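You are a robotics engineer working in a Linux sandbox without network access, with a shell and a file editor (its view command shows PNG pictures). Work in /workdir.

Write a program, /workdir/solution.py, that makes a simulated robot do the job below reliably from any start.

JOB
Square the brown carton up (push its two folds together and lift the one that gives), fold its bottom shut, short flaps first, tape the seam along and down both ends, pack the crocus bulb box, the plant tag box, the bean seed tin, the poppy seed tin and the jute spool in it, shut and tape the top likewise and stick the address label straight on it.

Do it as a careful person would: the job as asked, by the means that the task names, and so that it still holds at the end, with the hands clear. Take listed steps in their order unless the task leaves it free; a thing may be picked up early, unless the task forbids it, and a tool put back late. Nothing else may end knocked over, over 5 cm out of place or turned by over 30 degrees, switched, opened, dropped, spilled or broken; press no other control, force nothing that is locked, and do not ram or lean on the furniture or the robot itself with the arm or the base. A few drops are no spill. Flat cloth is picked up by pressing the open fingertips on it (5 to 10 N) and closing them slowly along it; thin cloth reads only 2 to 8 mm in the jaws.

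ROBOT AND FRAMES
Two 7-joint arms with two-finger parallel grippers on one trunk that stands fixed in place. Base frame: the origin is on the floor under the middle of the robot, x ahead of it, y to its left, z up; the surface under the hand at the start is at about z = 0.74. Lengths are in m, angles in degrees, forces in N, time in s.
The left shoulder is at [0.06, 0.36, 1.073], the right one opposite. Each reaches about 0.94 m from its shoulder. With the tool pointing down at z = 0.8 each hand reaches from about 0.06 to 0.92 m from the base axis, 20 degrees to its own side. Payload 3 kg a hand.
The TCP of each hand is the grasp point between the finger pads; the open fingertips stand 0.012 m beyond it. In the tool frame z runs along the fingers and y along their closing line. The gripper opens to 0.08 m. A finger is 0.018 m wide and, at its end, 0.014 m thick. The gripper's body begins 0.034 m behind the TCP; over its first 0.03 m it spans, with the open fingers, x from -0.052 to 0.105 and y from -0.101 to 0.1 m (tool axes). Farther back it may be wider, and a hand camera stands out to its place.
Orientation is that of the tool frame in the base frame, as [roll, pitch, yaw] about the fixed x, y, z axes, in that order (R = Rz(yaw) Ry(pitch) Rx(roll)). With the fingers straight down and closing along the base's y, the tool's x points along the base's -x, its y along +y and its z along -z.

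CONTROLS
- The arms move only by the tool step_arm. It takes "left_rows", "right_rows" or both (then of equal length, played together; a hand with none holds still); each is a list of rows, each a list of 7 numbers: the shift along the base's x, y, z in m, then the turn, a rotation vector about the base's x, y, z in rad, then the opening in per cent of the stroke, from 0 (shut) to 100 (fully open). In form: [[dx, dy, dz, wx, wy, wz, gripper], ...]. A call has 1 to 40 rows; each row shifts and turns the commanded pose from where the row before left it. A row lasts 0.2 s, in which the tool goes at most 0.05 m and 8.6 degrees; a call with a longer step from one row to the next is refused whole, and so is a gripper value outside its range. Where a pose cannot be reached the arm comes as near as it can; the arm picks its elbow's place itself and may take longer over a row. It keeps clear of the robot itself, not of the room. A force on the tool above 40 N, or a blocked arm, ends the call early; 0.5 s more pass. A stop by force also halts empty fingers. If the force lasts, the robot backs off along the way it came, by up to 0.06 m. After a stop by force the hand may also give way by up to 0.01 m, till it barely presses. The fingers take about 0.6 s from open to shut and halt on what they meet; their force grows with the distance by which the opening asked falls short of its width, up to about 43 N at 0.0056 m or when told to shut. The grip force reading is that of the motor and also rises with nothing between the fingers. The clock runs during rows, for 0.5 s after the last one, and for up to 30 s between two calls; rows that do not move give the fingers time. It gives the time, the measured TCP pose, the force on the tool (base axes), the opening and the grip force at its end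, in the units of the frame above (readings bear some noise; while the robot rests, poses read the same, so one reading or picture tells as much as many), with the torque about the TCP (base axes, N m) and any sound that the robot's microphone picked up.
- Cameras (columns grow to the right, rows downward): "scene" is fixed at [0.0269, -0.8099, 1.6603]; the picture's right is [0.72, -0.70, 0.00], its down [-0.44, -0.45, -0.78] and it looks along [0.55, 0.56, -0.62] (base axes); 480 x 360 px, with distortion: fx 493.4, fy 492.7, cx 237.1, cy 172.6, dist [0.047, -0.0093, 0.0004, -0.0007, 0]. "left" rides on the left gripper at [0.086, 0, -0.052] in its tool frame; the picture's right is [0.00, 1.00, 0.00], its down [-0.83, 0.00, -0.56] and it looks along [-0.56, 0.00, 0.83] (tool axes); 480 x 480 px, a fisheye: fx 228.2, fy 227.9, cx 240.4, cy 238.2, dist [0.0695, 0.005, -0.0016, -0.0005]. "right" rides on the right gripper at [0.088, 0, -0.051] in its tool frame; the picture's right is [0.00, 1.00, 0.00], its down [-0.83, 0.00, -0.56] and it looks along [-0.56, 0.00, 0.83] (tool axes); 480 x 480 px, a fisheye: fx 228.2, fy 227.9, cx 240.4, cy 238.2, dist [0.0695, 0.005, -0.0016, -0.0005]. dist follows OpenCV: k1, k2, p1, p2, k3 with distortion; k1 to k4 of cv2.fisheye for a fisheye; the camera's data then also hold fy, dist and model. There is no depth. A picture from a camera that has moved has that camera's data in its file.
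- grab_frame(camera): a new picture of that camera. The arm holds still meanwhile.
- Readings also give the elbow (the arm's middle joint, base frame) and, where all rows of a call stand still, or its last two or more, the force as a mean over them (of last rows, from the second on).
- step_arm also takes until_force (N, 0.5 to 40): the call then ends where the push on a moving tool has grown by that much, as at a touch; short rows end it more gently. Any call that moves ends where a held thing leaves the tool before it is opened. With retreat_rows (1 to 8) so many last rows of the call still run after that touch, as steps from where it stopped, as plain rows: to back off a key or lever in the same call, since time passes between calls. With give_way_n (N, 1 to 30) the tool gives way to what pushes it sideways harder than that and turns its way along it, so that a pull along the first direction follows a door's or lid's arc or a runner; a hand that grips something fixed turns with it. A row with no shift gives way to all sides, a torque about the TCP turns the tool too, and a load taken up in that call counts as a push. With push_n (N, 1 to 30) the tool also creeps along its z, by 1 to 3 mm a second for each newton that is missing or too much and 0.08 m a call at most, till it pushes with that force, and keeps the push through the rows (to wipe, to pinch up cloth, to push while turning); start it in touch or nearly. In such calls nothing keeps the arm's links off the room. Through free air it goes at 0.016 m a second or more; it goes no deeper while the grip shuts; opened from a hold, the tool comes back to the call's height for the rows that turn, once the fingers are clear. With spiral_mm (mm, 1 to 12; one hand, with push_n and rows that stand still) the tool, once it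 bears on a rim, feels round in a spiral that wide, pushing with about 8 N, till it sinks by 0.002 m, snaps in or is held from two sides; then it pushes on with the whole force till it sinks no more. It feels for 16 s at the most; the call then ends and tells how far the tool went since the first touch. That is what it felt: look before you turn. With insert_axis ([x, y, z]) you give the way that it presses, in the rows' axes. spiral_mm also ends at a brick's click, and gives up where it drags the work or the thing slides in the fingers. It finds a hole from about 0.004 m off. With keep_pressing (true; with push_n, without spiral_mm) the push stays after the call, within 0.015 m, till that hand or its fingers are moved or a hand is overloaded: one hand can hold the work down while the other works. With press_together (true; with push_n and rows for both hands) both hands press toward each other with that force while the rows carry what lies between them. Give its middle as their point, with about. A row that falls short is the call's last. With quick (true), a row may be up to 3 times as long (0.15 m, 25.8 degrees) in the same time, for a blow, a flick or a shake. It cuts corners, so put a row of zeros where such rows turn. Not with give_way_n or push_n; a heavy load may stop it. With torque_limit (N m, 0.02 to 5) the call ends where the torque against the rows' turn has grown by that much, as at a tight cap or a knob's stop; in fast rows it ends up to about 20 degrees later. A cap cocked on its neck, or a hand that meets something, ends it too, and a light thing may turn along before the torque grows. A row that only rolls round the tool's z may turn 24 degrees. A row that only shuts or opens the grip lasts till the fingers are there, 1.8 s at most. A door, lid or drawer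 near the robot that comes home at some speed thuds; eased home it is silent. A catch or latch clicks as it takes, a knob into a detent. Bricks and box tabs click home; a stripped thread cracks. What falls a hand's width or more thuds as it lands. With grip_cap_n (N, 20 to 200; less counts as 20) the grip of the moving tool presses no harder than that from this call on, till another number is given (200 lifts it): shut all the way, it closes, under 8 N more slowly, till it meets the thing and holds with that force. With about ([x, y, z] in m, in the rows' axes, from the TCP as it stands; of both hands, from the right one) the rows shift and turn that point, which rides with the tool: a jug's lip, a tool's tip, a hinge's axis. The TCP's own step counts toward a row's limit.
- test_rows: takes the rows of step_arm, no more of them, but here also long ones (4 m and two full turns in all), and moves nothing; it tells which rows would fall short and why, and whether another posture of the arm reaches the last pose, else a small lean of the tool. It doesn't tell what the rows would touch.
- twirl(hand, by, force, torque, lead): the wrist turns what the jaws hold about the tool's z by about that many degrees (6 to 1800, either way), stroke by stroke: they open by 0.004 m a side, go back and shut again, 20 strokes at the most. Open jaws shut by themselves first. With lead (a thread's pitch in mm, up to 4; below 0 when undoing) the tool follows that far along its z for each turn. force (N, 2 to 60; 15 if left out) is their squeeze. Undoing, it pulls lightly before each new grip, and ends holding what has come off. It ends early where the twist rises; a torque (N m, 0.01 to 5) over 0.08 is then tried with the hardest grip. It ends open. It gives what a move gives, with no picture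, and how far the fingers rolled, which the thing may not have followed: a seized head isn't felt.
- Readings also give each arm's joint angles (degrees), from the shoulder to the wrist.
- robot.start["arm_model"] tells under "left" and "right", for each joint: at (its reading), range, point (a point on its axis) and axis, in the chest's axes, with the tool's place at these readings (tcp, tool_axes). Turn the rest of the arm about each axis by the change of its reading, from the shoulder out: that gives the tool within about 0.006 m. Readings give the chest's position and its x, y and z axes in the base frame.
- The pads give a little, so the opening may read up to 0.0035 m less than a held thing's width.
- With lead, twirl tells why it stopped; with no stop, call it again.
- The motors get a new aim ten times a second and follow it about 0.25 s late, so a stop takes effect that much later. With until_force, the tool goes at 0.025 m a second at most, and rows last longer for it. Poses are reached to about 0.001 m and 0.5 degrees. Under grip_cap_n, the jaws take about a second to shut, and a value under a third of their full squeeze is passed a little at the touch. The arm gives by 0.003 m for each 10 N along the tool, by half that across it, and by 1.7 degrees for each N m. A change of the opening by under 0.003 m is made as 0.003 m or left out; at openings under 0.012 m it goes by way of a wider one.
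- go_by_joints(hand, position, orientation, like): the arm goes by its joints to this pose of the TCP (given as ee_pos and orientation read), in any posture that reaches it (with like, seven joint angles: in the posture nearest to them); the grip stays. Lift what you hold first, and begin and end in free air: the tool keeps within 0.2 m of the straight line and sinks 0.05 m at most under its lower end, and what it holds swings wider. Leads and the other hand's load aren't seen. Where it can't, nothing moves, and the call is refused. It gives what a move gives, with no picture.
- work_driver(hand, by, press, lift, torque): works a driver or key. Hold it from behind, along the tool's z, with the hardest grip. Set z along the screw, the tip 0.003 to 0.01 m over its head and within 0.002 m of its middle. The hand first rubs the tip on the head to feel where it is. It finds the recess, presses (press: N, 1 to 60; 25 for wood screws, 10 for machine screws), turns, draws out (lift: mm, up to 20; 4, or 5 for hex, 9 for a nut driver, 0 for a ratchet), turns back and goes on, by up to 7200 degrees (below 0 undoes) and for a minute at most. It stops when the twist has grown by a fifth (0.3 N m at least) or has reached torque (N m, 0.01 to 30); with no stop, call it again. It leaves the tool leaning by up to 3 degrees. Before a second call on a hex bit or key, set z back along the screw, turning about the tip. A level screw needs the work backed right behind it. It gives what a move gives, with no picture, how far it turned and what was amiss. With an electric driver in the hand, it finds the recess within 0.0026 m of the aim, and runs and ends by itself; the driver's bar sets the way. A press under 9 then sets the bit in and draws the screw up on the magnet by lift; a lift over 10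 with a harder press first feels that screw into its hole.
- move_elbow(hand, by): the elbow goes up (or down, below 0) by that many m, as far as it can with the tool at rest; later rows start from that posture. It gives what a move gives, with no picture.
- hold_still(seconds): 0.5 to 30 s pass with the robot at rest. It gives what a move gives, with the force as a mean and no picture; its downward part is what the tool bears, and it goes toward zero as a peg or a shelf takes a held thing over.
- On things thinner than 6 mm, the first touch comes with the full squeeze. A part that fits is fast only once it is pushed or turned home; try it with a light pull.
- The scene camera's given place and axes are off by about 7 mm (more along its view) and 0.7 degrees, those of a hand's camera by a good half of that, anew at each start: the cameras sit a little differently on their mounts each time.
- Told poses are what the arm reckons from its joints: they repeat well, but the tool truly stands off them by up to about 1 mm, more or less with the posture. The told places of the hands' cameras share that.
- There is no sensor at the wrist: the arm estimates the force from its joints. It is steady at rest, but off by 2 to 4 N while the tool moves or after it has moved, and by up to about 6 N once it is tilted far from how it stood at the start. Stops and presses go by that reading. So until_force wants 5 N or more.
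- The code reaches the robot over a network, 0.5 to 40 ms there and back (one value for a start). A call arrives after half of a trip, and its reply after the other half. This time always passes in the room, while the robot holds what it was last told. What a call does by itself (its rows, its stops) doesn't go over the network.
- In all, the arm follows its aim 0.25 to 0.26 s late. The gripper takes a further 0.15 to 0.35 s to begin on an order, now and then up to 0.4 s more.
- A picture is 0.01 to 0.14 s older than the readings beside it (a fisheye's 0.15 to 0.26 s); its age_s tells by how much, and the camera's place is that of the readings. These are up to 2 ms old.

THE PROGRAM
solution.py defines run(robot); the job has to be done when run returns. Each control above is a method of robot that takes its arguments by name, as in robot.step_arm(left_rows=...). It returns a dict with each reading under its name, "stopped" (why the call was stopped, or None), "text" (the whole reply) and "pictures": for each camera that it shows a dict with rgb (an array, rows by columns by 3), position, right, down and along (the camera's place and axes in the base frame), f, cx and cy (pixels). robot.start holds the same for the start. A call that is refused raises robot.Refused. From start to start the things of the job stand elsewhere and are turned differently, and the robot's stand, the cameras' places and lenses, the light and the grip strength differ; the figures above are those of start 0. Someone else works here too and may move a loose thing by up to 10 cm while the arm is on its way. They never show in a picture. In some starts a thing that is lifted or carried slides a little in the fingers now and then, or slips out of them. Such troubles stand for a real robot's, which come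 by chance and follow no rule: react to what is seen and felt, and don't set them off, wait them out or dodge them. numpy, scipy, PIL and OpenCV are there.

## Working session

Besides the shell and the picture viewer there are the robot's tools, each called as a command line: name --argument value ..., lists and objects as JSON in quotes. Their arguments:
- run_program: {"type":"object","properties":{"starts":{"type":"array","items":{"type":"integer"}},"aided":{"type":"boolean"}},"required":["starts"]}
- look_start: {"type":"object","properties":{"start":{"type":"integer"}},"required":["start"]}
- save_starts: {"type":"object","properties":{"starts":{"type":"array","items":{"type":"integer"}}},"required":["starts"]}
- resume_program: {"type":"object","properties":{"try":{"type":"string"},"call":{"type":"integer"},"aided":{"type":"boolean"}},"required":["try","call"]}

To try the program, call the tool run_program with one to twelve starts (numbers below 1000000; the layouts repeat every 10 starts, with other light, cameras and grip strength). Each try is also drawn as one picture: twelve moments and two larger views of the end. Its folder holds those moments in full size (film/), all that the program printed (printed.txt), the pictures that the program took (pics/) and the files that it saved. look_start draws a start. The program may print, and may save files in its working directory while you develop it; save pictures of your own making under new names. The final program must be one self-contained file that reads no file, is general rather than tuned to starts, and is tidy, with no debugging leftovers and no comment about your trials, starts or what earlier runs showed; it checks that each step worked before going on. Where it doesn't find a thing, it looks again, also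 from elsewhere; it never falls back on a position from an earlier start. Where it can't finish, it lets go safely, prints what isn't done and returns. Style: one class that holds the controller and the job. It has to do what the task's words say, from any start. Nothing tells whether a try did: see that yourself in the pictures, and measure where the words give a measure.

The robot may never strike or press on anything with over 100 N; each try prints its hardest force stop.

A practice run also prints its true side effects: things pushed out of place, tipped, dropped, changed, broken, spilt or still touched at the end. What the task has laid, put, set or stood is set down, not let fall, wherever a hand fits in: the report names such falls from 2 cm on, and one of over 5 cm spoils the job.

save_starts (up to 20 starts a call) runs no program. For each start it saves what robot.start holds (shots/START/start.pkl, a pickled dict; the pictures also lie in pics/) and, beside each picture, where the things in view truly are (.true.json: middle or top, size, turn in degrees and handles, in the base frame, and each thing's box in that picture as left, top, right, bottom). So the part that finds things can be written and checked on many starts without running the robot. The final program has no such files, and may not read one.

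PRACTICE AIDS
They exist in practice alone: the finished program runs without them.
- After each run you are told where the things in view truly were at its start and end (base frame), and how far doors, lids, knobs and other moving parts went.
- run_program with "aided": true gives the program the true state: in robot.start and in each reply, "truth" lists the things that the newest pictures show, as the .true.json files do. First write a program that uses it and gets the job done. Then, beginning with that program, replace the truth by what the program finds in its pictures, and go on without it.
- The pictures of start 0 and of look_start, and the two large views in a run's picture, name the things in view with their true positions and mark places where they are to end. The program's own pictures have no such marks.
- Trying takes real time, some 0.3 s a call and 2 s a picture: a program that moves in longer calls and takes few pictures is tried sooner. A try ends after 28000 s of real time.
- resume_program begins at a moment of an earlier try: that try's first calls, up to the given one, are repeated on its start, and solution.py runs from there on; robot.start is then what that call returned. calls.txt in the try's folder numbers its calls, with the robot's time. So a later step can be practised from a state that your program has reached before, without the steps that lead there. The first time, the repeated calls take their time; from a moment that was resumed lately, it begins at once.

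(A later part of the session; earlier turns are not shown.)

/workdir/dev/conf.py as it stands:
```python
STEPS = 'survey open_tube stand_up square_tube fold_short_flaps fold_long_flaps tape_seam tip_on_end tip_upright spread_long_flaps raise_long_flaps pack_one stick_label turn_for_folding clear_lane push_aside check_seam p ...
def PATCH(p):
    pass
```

View /workdir/runs/090_start43/film.png

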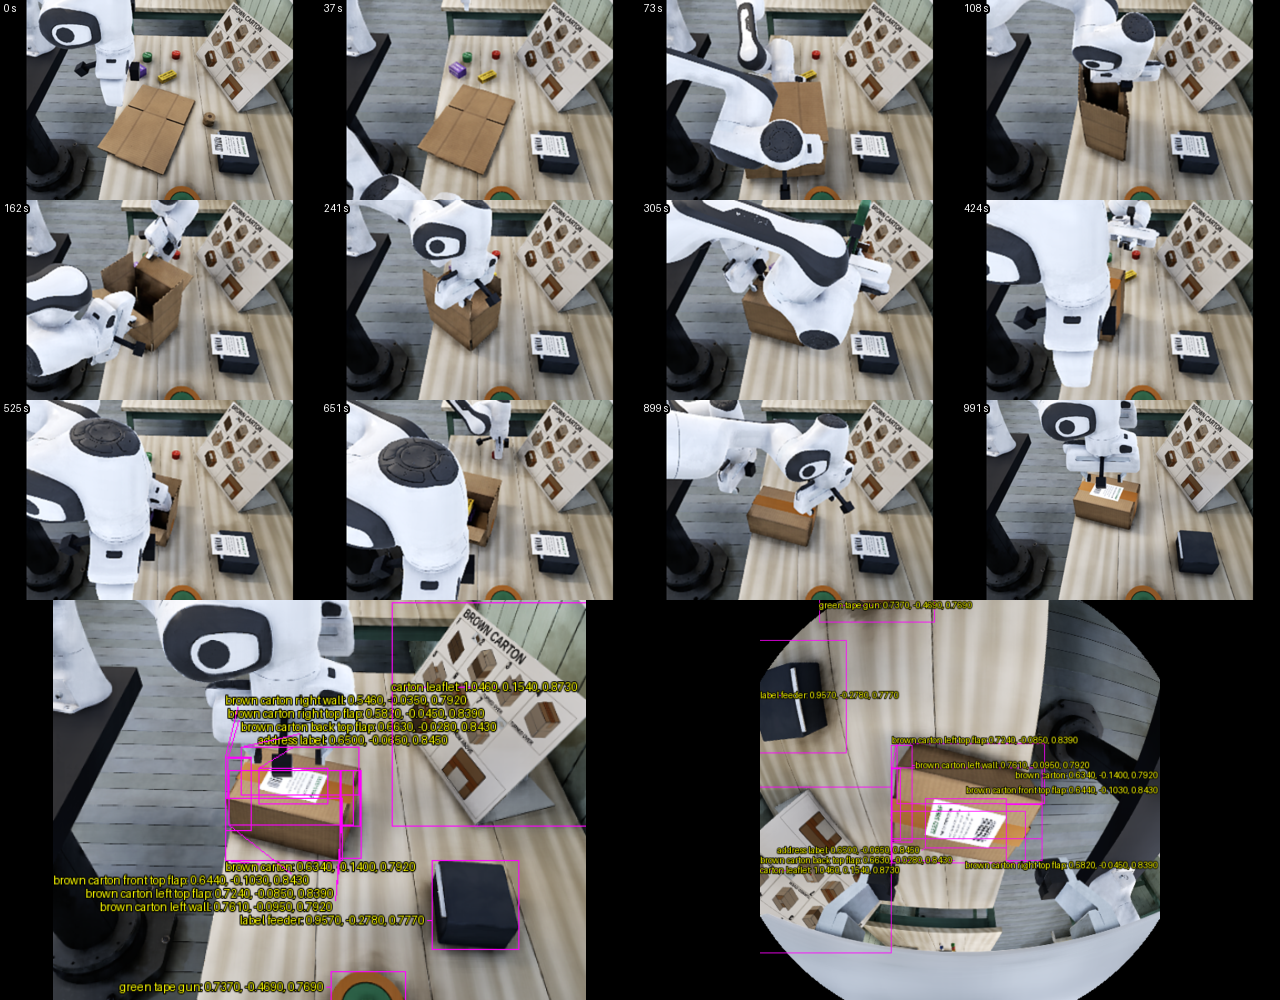

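```bash
cd /workdir && wc -l src/*.py solution.py && cat dev/mk.py
```

```text
   294 src/a_head.py
   463 src/b_vision.py
   162 src/c_motion.py
    83 src/d_see.py
   844 src/e_job.py
  1988 solution.py
  3834 total
"""mk.py [final | RUN CALL]: builds solution.py"""
import sys, glob, base64, os
os.chdir('/workdir')
src = ''.join(open(f).read() for f in sorted(glob.glob('src/*.py')))
if sys.argv[1:] != ['final']:
    state, call = None, 0
    if len(sys.argv) > 2:
        call = int(sys.argv[2]); state = base64.b64encode(open(glob.glob('runs/%s*/state_%03d.pkl' % (sys.argv[1], call))[0], 'rb').read())
    src += '\nRESUME, RESUME_CALL = %r, %d\n' % (state, call) + open('dev/conf.py').read() + open('dev/aid.py').read()
    src += 'STOP = %r\n' % os.environ.get('STOP')
    if os.environ.get('EXP'): src += open('dev/exp.py').read()
open('solution.py', 'w').write(src)
compile(src, 'solution.py', 'exec')
```

```bash
cd /workdir && cat src/a_head.py src/c_motion.py
```

```text
"""Square up, tape, pack and label a carton with two arms.

Lengths are in metres and angles in degrees. A pose is (position, rotation, opening in per cent);
a stop is a dict from hand to pose. The carton's seam points away from the robot while it is
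worked on, so its short flaps are called near and far, and its long flaps left and right.
"""
import contextlib
import itertools
import re
from collections import Counter
from types import SimpleNamespace

import cv2
import numpy as np
from scipy.ndimage import binary_erosion, binary_fill_holes
from scipy.optimize import least_squares
from scipy.spatial.transform import Rotation
from scipy.stats import siegelslopes

LEFT, RIGHT = "left", "right"
SIDE = {LEFT: 1, RIGHT: -1}
AHEAD, ACROSS, UP = np.eye(3)
DOWN = np.diag([-1.0, 1.0, -1.0])
CUBE = np.array(list(itertools.product((-0.5, 0.5), repeat=3)))

# The robot.
SHOULDER = {LEFT: np.array([0.06, 0.36, 1.073]), RIGHT: np.array([0.06, -0.36, 1.073])}
WRIST_BACK, WRIST_ASIDE, ARM_REACH = 0.207, 0.088, 0.712
LOOKOUTS = [((0.62, 0.06), (0.62, -0.34)), ((0.76, 0.2), (0.76, -0.25)),
            ((0.6, -0.12), (0.72, -0.55)), ((0.7, 0.38), (0.66, 0.0))]       # for left and right hand
PLAIN_POSTURE = {LEFT: [10, 10, 4, 105, 0, 70, 14], RIGHT: [-12, 10, 2, 105, 0, 70, -10]}
TIP, HALF_FINGER, STROKE = 0.012, 0.009, 0.08
BODY = 0.034                                    # from the grasp point back to the gripper's body
HAND_BOXES = [((-0.021, -0.1, -0.05), (0.021, 0.1, -BODY)),
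              ((-0.03, -0.102, -0.10), (0.03, 0.102, -0.055)),
              ((-0.052, -0.018, -0.085), (-0.03, 0.018, -0.045)),
              ((0.074, -0.016, -0.07), (0.106, 0.016, -0.038)),
              ((-0.055, -0.055, -0.26), (0.055, 0.055, -0.11))]

# The things.
TABLE = 0.74
LONG, WIDE, WALL, FLAP, CARD = 0.22, 0.15, 0.101, 0.075, 0.0035
HALF_TUBE, END = WALL / 2 + FLAP, LONG / 2 + CARD
FLAPS = ("right", "far", "left", "near")
FOLDING_YAW, TAPING_YAW = -39.0, -16.0          # headings at which the arms keep clear of each other
LANE = 0.2                                      # kept free of goods to either side of the carton
LYING, UPRIGHT, ON_END = "lying", "upright", "on end"
GOODS = {"crocus bulb box": (0.070, 0.050, 0.040), "plant tag box": (0.085, 0.036, 0.024),
         "bean seed tin": (0.048, 0.048, 0.031), "poppy seed tin": (0.043, 0.043, 0.028),
         "jute spool": (0.044, 0.044, 0.040)}
LABEL_LONG, LABEL_WIDE, LABEL_HEIGHT = 0.114, 0.076, 0.075
GUN_GRIP_HEIGHT, HANDLE_WIDE = 0.031, 0.022
GUN_BUTT, GUN_SEAT, GUN_NOSE = -0.093, 0.004, 0.187     # along the gun, from its handle's front end
ROLLER = np.array([-0.171, -0.0325, 0.002])     # the gun's roller, in the frame of the hand on it


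def sind(angle):
    return np.sin(np.radians(angle))


def cosd(angle):
    return np.cos(np.radians(angle))


def unit(vector):
    return np.asarray(vector, float) / np.linalg.norm(vector)


def wrap(angle, period=360):
    return (angle + period / 2) % period - period / 2


def steps(first, last, size):
    """Even steps of at most that size from first (left out) to last."""
    return np.linspace(first, last, int(np.ceil(abs(last - first) / size + 1e-9)) + 1)[1:]


def about(axis, angle):
    return Rotation.from_rotvec(np.asarray(axis) * np.radians(angle)).as_matrix()


def altered(thing, **changes):
    return SimpleNamespace(**{**vars(thing), **changes})


def axes(thing):
    """The thing's place on the table, its heading, and the direction to the left of that."""
    along = np.array([cosd(thing.yaw), sind(thing.yaw), 0.0])
    return np.array([thing.x, thing.y, TABLE]), along, np.cross(UP, along)


def moved(thing, ahead, aside=0.0):
    foot, along, left = axes(thing)
    x, y, _ = foot + along * ahead + left * aside
    return altered(thing, x=x, y=y)


def apart(first, second):
    return np.hypot(first.x - second.x, first.y - second.y)


def blend(first, last, share):
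    """The first thing, moved and bent that share of the way to the last."""
    keys = [key for key in ("x", "y", "yaw", "shear", *FLAPS) if key in vars(first)]
    return altered(first, **{key: (1 - share) * getattr(first, key) + share * getattr(last, key)
                             for key in keys})


def pointing(fingers, camera):
    """The rotation of a hand whose fingers point one way and whose camera stands out another."""
    z = unit(fingers)
    x = unit(camera - z * (camera @ z))
    return np.column_stack([x, np.cross(z, x), z])


def leaning(toward, lean, camera):
    """The rotation of a hand that points down and leans toward a level direction."""
    return pointing(-UP * cosd(lean) - toward * sind(lean), camera)


def tips_at(point, turn, opening):
    return point - TIP * turn[:, 2], turn, opening


def tips_on(point, normal, turn, opening):
    """The pose in which an edge of the fingertips touches a face at that point."""
    return tips_at(point + normal * HALF_FINGER * abs(turn[:, 0] @ normal), turn, opening)


def shifted(stop, by=0.0, opening=None):
    return {hand: (place + by, turn, jaw if opening is None else opening)
            for hand, (place, turn, jaw) in stop.items()}


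def drawn_back(stop, by):
    return {hand: (place - turn[:, 2] * by, turn, jaw) for hand, (place, turn, jaw) in stop.items()}


def lean_and_spin(hand, turn):
    """Splits a rotation into a lean from the vertical and a spin within the wrist's range."""
    axis = np.cross(-UP, turn[:, 2])
    lean = axis / max(np.linalg.norm(axis), 1e-9) * np.arccos(np.clip(-turn[2, 2], -1, 1))
    rest = Rotation.from_rotvec(-lean).as_matrix() @ turn @ DOWN
    middle = -50 * SIDE[hand]
    return lean, middle + wrap(np.degrees(np.arctan2(rest[1, 0], rest[0, 0])) - middle)


def wrist(hand, place, turn):
    back = place - WRIST_BACK * turn[:, 2]
    inward = SHOULDER[hand] - back
    return back + WRIST_ASIDE * unit(inward - turn[:, 2] * (inward @ turn[:, 2]))


def in_reach(hand, place, turn):
    return (np.linalg.norm(wrist(hand, place, turn) - SHOULDER[hand]) < ARM_REACH
            and -60 <= lean_and_spin(hand, turn)[1] * -SIDE[hand] <= 200)


def block(middle, *edges):
    """The corners of a block with these three edges."""
    return middle + CUBE @ np.array(edges)


def drum(middle, axis, radius):
    """Points on the rims of a cylinder; the axis is as long as the cylinder."""
    first = unit(np.cross(axis, axis[[1, 2, 0]] * (1, 2, 3) + 1e-3))
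    angles = np.arange(0, 360, 20)[:, None]
    rim = radius * (first * cosd(angles) + np.cross(unit(axis), first) * sind(angles))
    return middle + np.vstack([rim + axis / 2, rim - axis / 2])


def filled(low, high, spacing=0.012):
    """A grid of points that fills a box."""
    lines = [np.linspace(a, b, int((b - a) / spacing) + 2) for a, b in zip(low, high)]
    return np.stack(np.meshgrid(*lines), -1).reshape(-1, 3)


def hinges(carton):
    """For each flap, in the tube's own frame: the middle of its wall, its outward normal, and
    the way along the wall."""
    slant = np.array([cosd(carton.shear), sind(carton.shear), 0.0])
    walls = {"left": (slant * WIDE / 2, ACROSS, AHEAD * LONG),
             "far": (AHEAD * LONG / 2, np.cross(slant, UP), slant * WIDE)}
    walls["right"], walls["near"] = ((-middle, -out, way) for middle, out, way in walls.values())
    return {name: (middle + out * CARD / 2, out, way) for name, (middle, out, way) in walls.items()}


def hinge_height(name):
    return WALL / 2 - (CARD if name in ("near", "far") else 0.0)


def flap_axes(out, angle, up=UP):
    """The way along a flap from its hinge, and its outer normal; 0 is upright and 90 is shut."""
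    return up * cosd(angle) - out * sind(angle), out * cosd(angle) + up * sind(angle)


def carton_middle(carton):
    """The middle of the walls of an upright carton."""
    return axes(carton)[0] + UP * ((WALL + CARD) / 2 if carton.taped else HALF_TUBE)


def carton_top(carton):
    return carton_middle(carton) + UP * (WALL + CARD) / 2


def flap_hinge(carton, name):
    """The middle of an upper flap's hinge on an upright carton, and its wall's outward normal."""
    middle, out, _ = hinges(carton)[name]
    turn = about(UP, carton.yaw)
    return carton_middle(carton) + turn @ middle + UP * hinge_height(name), turn @ out


def carton_parts(carton):
    """The corners of the twelve panels."""
    panels = []
    for name, (middle, out, way) in hinges(carton).items():
        panels.append(block(middle, way, UP * WALL, out * CARD))
        for up, angle in ((UP, getattr(carton, name)), (-UP, 90 * carton.taped)):
            along, normal = flap_axes(out, angle, up)
            panels.append(block(middle + up * hinge_height(name) + along * (FLAP + 0.001) / 2,
                                way - unit(way) * 2 * CARD, along * (FLAP + 0.001), normal * CARD))
    tipped = {UPRIGHT: np.eye(3), LYING: about(AHEAD, 90), ON_END: about(ACROSS, -90)}
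    panels = np.array(panels) @ (about(UP, carton.yaw) @ tipped[carton.stance]).T
    return list(panels + axes(carton)[0] - UP * panels[::3 if carton.stance != UPRIGHT else 1, :, 2].min())


def good_parts(good):
    foot, along, left = axes(good)
    edges = np.array([along, left, UP]) * np.array(good.size)[:, None]
    middle = foot + edges[2] / 2
    if good.axis is None:
        return [block(middle, *edges)]
    return [drum(middle, edges[good.axis], good.size[1] / 2)]


def gun_parts(gun):
    """Handle, tape roll and roller arm of the tape gun, whose place is that of the grip on it."""
    foot, along, left = axes(gun)
    middle, left = foot + UP * (GUN_GRIP_HEIGHT - 0.002), -left if gun.flipped else left
    return [block(middle - along * 0.056, along * 0.13, left * HANDLE_WIDE, UP * 0.024),
            drum(middle + along * 0.068 + left * 0.027, UP * 0.051, 0.053),
            block(middle + along * 0.155 - left * 0.015, along * 0.07, left * 0.06, UP * 0.056)]


def grown(parts):
    """The parts, each a centimetre larger all round."""
    return [part + 0.014 * np.array([unit(corner - part.mean(0)) for corner in part]) for part in parts]


def feeder_parts(label):
    foot, along, left = axes(label)
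    return [block(foot + along * 0.03 + UP * 0.037, along * 0.108, left * 0.12, UP * 0.074),
            block(foot + UP * LABEL_HEIGHT, along * LABEL_LONG, left * LABEL_WIDE, UP * 0.001)]


def relief(parts, margin):
    """A function that counts the points lying under the top of a part or within a margin of it."""
    cell, corner = 0.004, np.array([0.2, -1.0])
    heights = np.full((300, 450), TABLE - 0.0001, np.float32)
    for part in sorted(parts, key=lambda part: part[:, 2].max()):
        outline = np.round((part[:, 1::-1] - corner[::-1]) / cell).astype(np.int32)
        cv2.fillConvexPoly(heights, cv2.convexHull(outline), float(part[:, 2].max() + 0.004))
    size = 2 * round(margin / cell) + 1
    heights = cv2.dilate(heights, cv2.getStructuringElement(cv2.MORPH_ELLIPSE, (size, size)))

    def hits(points):
        index = np.round((points[:, :2] - corner) / cell).astype(int)
        index = np.clip(index, 0, np.array(heights.shape) - 1)
        return int(np.sum(points[:, 2] < heights[index[:, 0], index[:, 1]]))
    return hits


HAND_POINTS = np.vstack([filled(*box) for box in HAND_BOXES])
BOWL = np.vstack([drum(-UP * 0.058 * cosd(angle), UP * 1e-4, 0.058 * sind(angle))[:18:2]
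                  for angle in (10, 35, 60, 90)])


def hand_points(pose):
    place, turn, opening = pose
    gap = opening / 200 * STROKE
    finger = np.vstack([filled((-HALF_FINGER, gap, -0.012), (HALF_FINGER, gap + 0.014, TIP), 0.008),
                        filled((-HALF_FINGER, gap, -BODY), (HALF_FINGER, gap + 0.034, -0.016))])
    return place + np.vstack([HAND_POINTS, finger, finger * (1, -1, 1)]) @ turn.T


def forearm_points(hand, pose):
    """Points under the wrist and the forearm, which bulges to one side."""
    end = wrist(hand, *pose[:2])
    back = unit(SHOULDER[hand] + UP * 0.1 - end)
    aside = unit(np.cross(pose[1][:, 2], back))
    return np.vstack([end + back * far + aside * wide + BOWL
                      for far in (0, 0.05, 0.1, 0.15, 0.2) for wide in (0, 0.035, 0.07)])


class Packer:
    """Drives both arms through the job."""

    def __init__(self, robot):
        self.robot = robot
        self.reply = robot.start
        self.aim = {hand: (*self.measured(hand), 100) for hand in SIDE}
        self.mounts = {hand: np.zeros(6) for hand in SIDE}
        self.table_edge = self.place = self.carton = self.gun = self.gun_home = self.label = None
        self.seams, self.label_angle, self.label_pressed = 0, None, False
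        self.loads = {}                             # for a hand that holds a thing, where to put it back
        self.goods = {}
        self.spots = {"near": [], "far": [], "left": [], "right": []}

    # ---------------------------------------------------------------- moving

    def measured(self, hand):
        turn = Rotation.from_euler("xyz", self.reply[hand + "_orientation"], degrees=True)
        return np.array(self.reply[hand + "_ee_pos"]), turn.as_matrix()

    def width(self, hand):
        return self.reply[hand + "_grip_width"]

    def force(self, hand):
        return np.array(self.reply[hand + "_contact_force"])

    def heard(self, sound):
        """How often the microphone picked up that sound during the last call."""
        return sum(line.count(sound) for line in self.reply["text"].splitlines()
                   if line.startswith("heard"))

    def here(self, *hands):
        return {hand: self.aim[hand] for hand in hands}

    def move(self, *stops, speed=0.04, turning=7.0, **options):
        """Goes straight from stop to stop, at so many metres and degrees a row. Tells whether a
        touch that was asked for ended it early, and raises RuntimeError if anything else did."""
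        aim, rows, places = dict(self.aim), [], []
        hands = sorted({hand for stop in stops for hand in stop})
        for index, stop in enumerate(stops):
            goal = {**aim, **stop}
            ways = {hand: np.r_[goal[hand][0] - aim[hand][0],
                                Rotation.from_matrix(goal[hand][1] @ aim[hand][1].T).as_rotvec()]
                    for hand in hands}
            count = max(max(np.linalg.norm(way[:3]) / speed,
                            np.degrees(np.linalg.norm(way[3:])) / turning) for way in ways.values())
            count = max(1, int(np.ceil(count - 1e-6)))
            rows += [{hand: [*map(float, ways[hand] / count), float(goal[hand][2])]
                      for hand in hands}] * count
            places += [index] * count
            aim = goal
        for first in range(0, len(rows), 40):
            batch = rows[first:first + 40]
            self.reply = self.robot.step_arm(
                **{hand + "_rows": [row[hand] for row in batch] for hand in hands}, **options)
            stopped = self.reply["stopped"]
            if stopped or "out of reach" in self.reply["text"]:
                for hand in hands:
                    self.aim[hand] = (*self.measured(hand), batch[0][hand][6])
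                if stopped and "until_force" in options:
                    return True
                short = re.search(r"row (\d+):.*?short by ([\d.]+) m and ([\d.]+)", self.reply["text"])
                if stopped or not short or float(short[2]) > 0.012 or float(short[3]) > 6:
                    raise RuntimeError(f"a move ended early ({stopped or 'out of reach'})")
                rest = stops[places[first + int(short[1]) - 1] + 1:]
                return bool(rest) and self.move(*rest, speed=speed, turning=turning, **options)
        self.aim = aim
        return False

    def grip(self, opening, *hands, **options):
        self.move(shifted(self.here(*hands), opening=opening), **options)

    def approach(self, stop):
        """Goes slowly to a stop that has to be reached without touching anything."""
        if self.move(stop, speed=0.005, until_force=14):
            raise RuntimeError("a hand met something on its way")

    def take(self, what, narrowest, widest, *hands, force=200):
        """Shuts the fingers, and makes sure that a thing of the right width is between them."""
        self.grip(0, *hands, grip_cap_n=force)
        if not all(narrowest < self.width(hand) < widest for hand in hands):
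            raise RuntimeError(f"the {what} is not in the fingers")

    def wait(self, seconds):
        self.reply = self.robot.hold_still(seconds=seconds)

    def unwind(self, hand):
        """Brings an arm whose elbow has swung far out back to its plain posture."""
        joints = self.reply[hand + "_joint angles"]
        if abs(joints[2]) < 50 and abs(joints[4]) < 80:
            return
        self.travel(self.raised(self.here(hand), 0.35))
        place = self.parked(hand)[hand][0] + UP * 0.05
        self.reply = self.robot.go_by_joints(hand=hand, position=place.tolist(),
                                             orientation=[180, 0, 180], like=PLAIN_POSTURE[hand])
        self.aim[hand] = (place, DOWN, self.aim[hand][2])

    def travel(self, *stops, speed=0.045):
        """Moves through free air, turning each wrist the way round that its range allows."""
        path, aim = [], dict(self.aim)
        for stop in stops:
            ends = {hand: [(pose[0], *lean_and_spin(hand, pose[1])) for pose in (aim[hand], goal)]
                    for hand, goal in stop.items()}
            count = max(max(np.linalg.norm(b[0] - a[0]) / speed,
                            (np.degrees(np.linalg.norm(b[1] - a[1])) + abs(b[2] - a[2])) / 8)
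                        for a, b in ends.values())
            for share in steps(0, 1, 1 / max(count, 1)):
                path.append({})
                for hand, (a, b) in ends.items():
                    place, lean, spin = (p + share * (q - p) for p, q in zip(a, b))
                    turn = Rotation.from_rotvec(lean).as_matrix() @ about(UP, spin) @ DOWN
                    path[-1][hand] = (place, turn, stop[hand][2])
            aim.update(stop)
        self.move(*path, path[-1], speed=speed, turning=8.3)
        for hand in path[-1]:
            self.correct_aim(hand)

    def correct_aim(self, hand):
        """Draws the noted aim of a free hand toward where it stands, as the two drift apart."""
        (place, turn, opening), (true_place, true_turn) = self.aim[hand], self.measured(hand)
        share = np.interp(np.linalg.norm(true_place - place), (0.0015, 0.004), (0.35, 1.0))
        error = Rotation.from_matrix(true_turn @ turn.T).as_rotvec()
        self.aim[hand] = (place + share * (true_place - place),
                          Rotation.from_rotvec(share * error).as_matrix() @ turn, opening)

    def raised(self, stop, height):
        """The stop with each hand lifted to at least that height over the table."""
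        return {hand: (place + UP * max(0.0, TABLE + height - place[2]), turn, jaw)
                for hand, (place, turn, jaw) in stop.items()}

    def hop(self, stop, height, speed=0.045):
        """Travels to a stop by way of that height over the table."""
        self.travel(self.raised(self.here(*stop), height), self.raised(stop, height), stop,
                    speed=speed)

    def parked(self, hand, *poses):
        """A stop out of the way of the other hand, also when that one goes to these poses."""
        side = SIDE[hand]
        aside = max([0.34 - 0.12 * side] + [0.36 + side * pose[0][1] for pose in poses])
        return {hand: (np.array([0.64, side * aside, TABLE + 0.32]), DOWN, 100)}

    def put_down(self, hand, pose, height=0.24):
        """Sets what the hand holds down in that pose, lets go, and rises."""
        laying = {hand: (*pose[:2], 0)}
        self.move(shifted(self.here(hand), UP * 0.03), speed=0.012)
        self.hop(shifted(laying, UP * 0.04), height, speed=0.03)
        self.move(laying, speed=0.005, until_force=14)
        self.grip(min(100, (self.width(hand) + 0.012) / STROKE * 100), hand)
        del self.loads[hand]
        self.move(self.raised(self.here(hand), 0.24), speed=0.025)

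    def withdraw(self, hand):
        """After a mishap: puts back what the hand holds, or lets go and backs away."""
        if hand in self.loads:
            self.move(self.here(hand), self.here(hand), self.here(hand))
            if self.width(hand) > 0.012:
                self.put_down(hand, self.loads[hand])
            self.loads.pop(hand, None)
        self.grip(max(self.aim[hand][2], 30), hand)
        self.move(drawn_back(self.here(hand), 0.04), speed=0.012)
        self.move(self.raised(self.here(hand), 0.3), speed=0.025)
```

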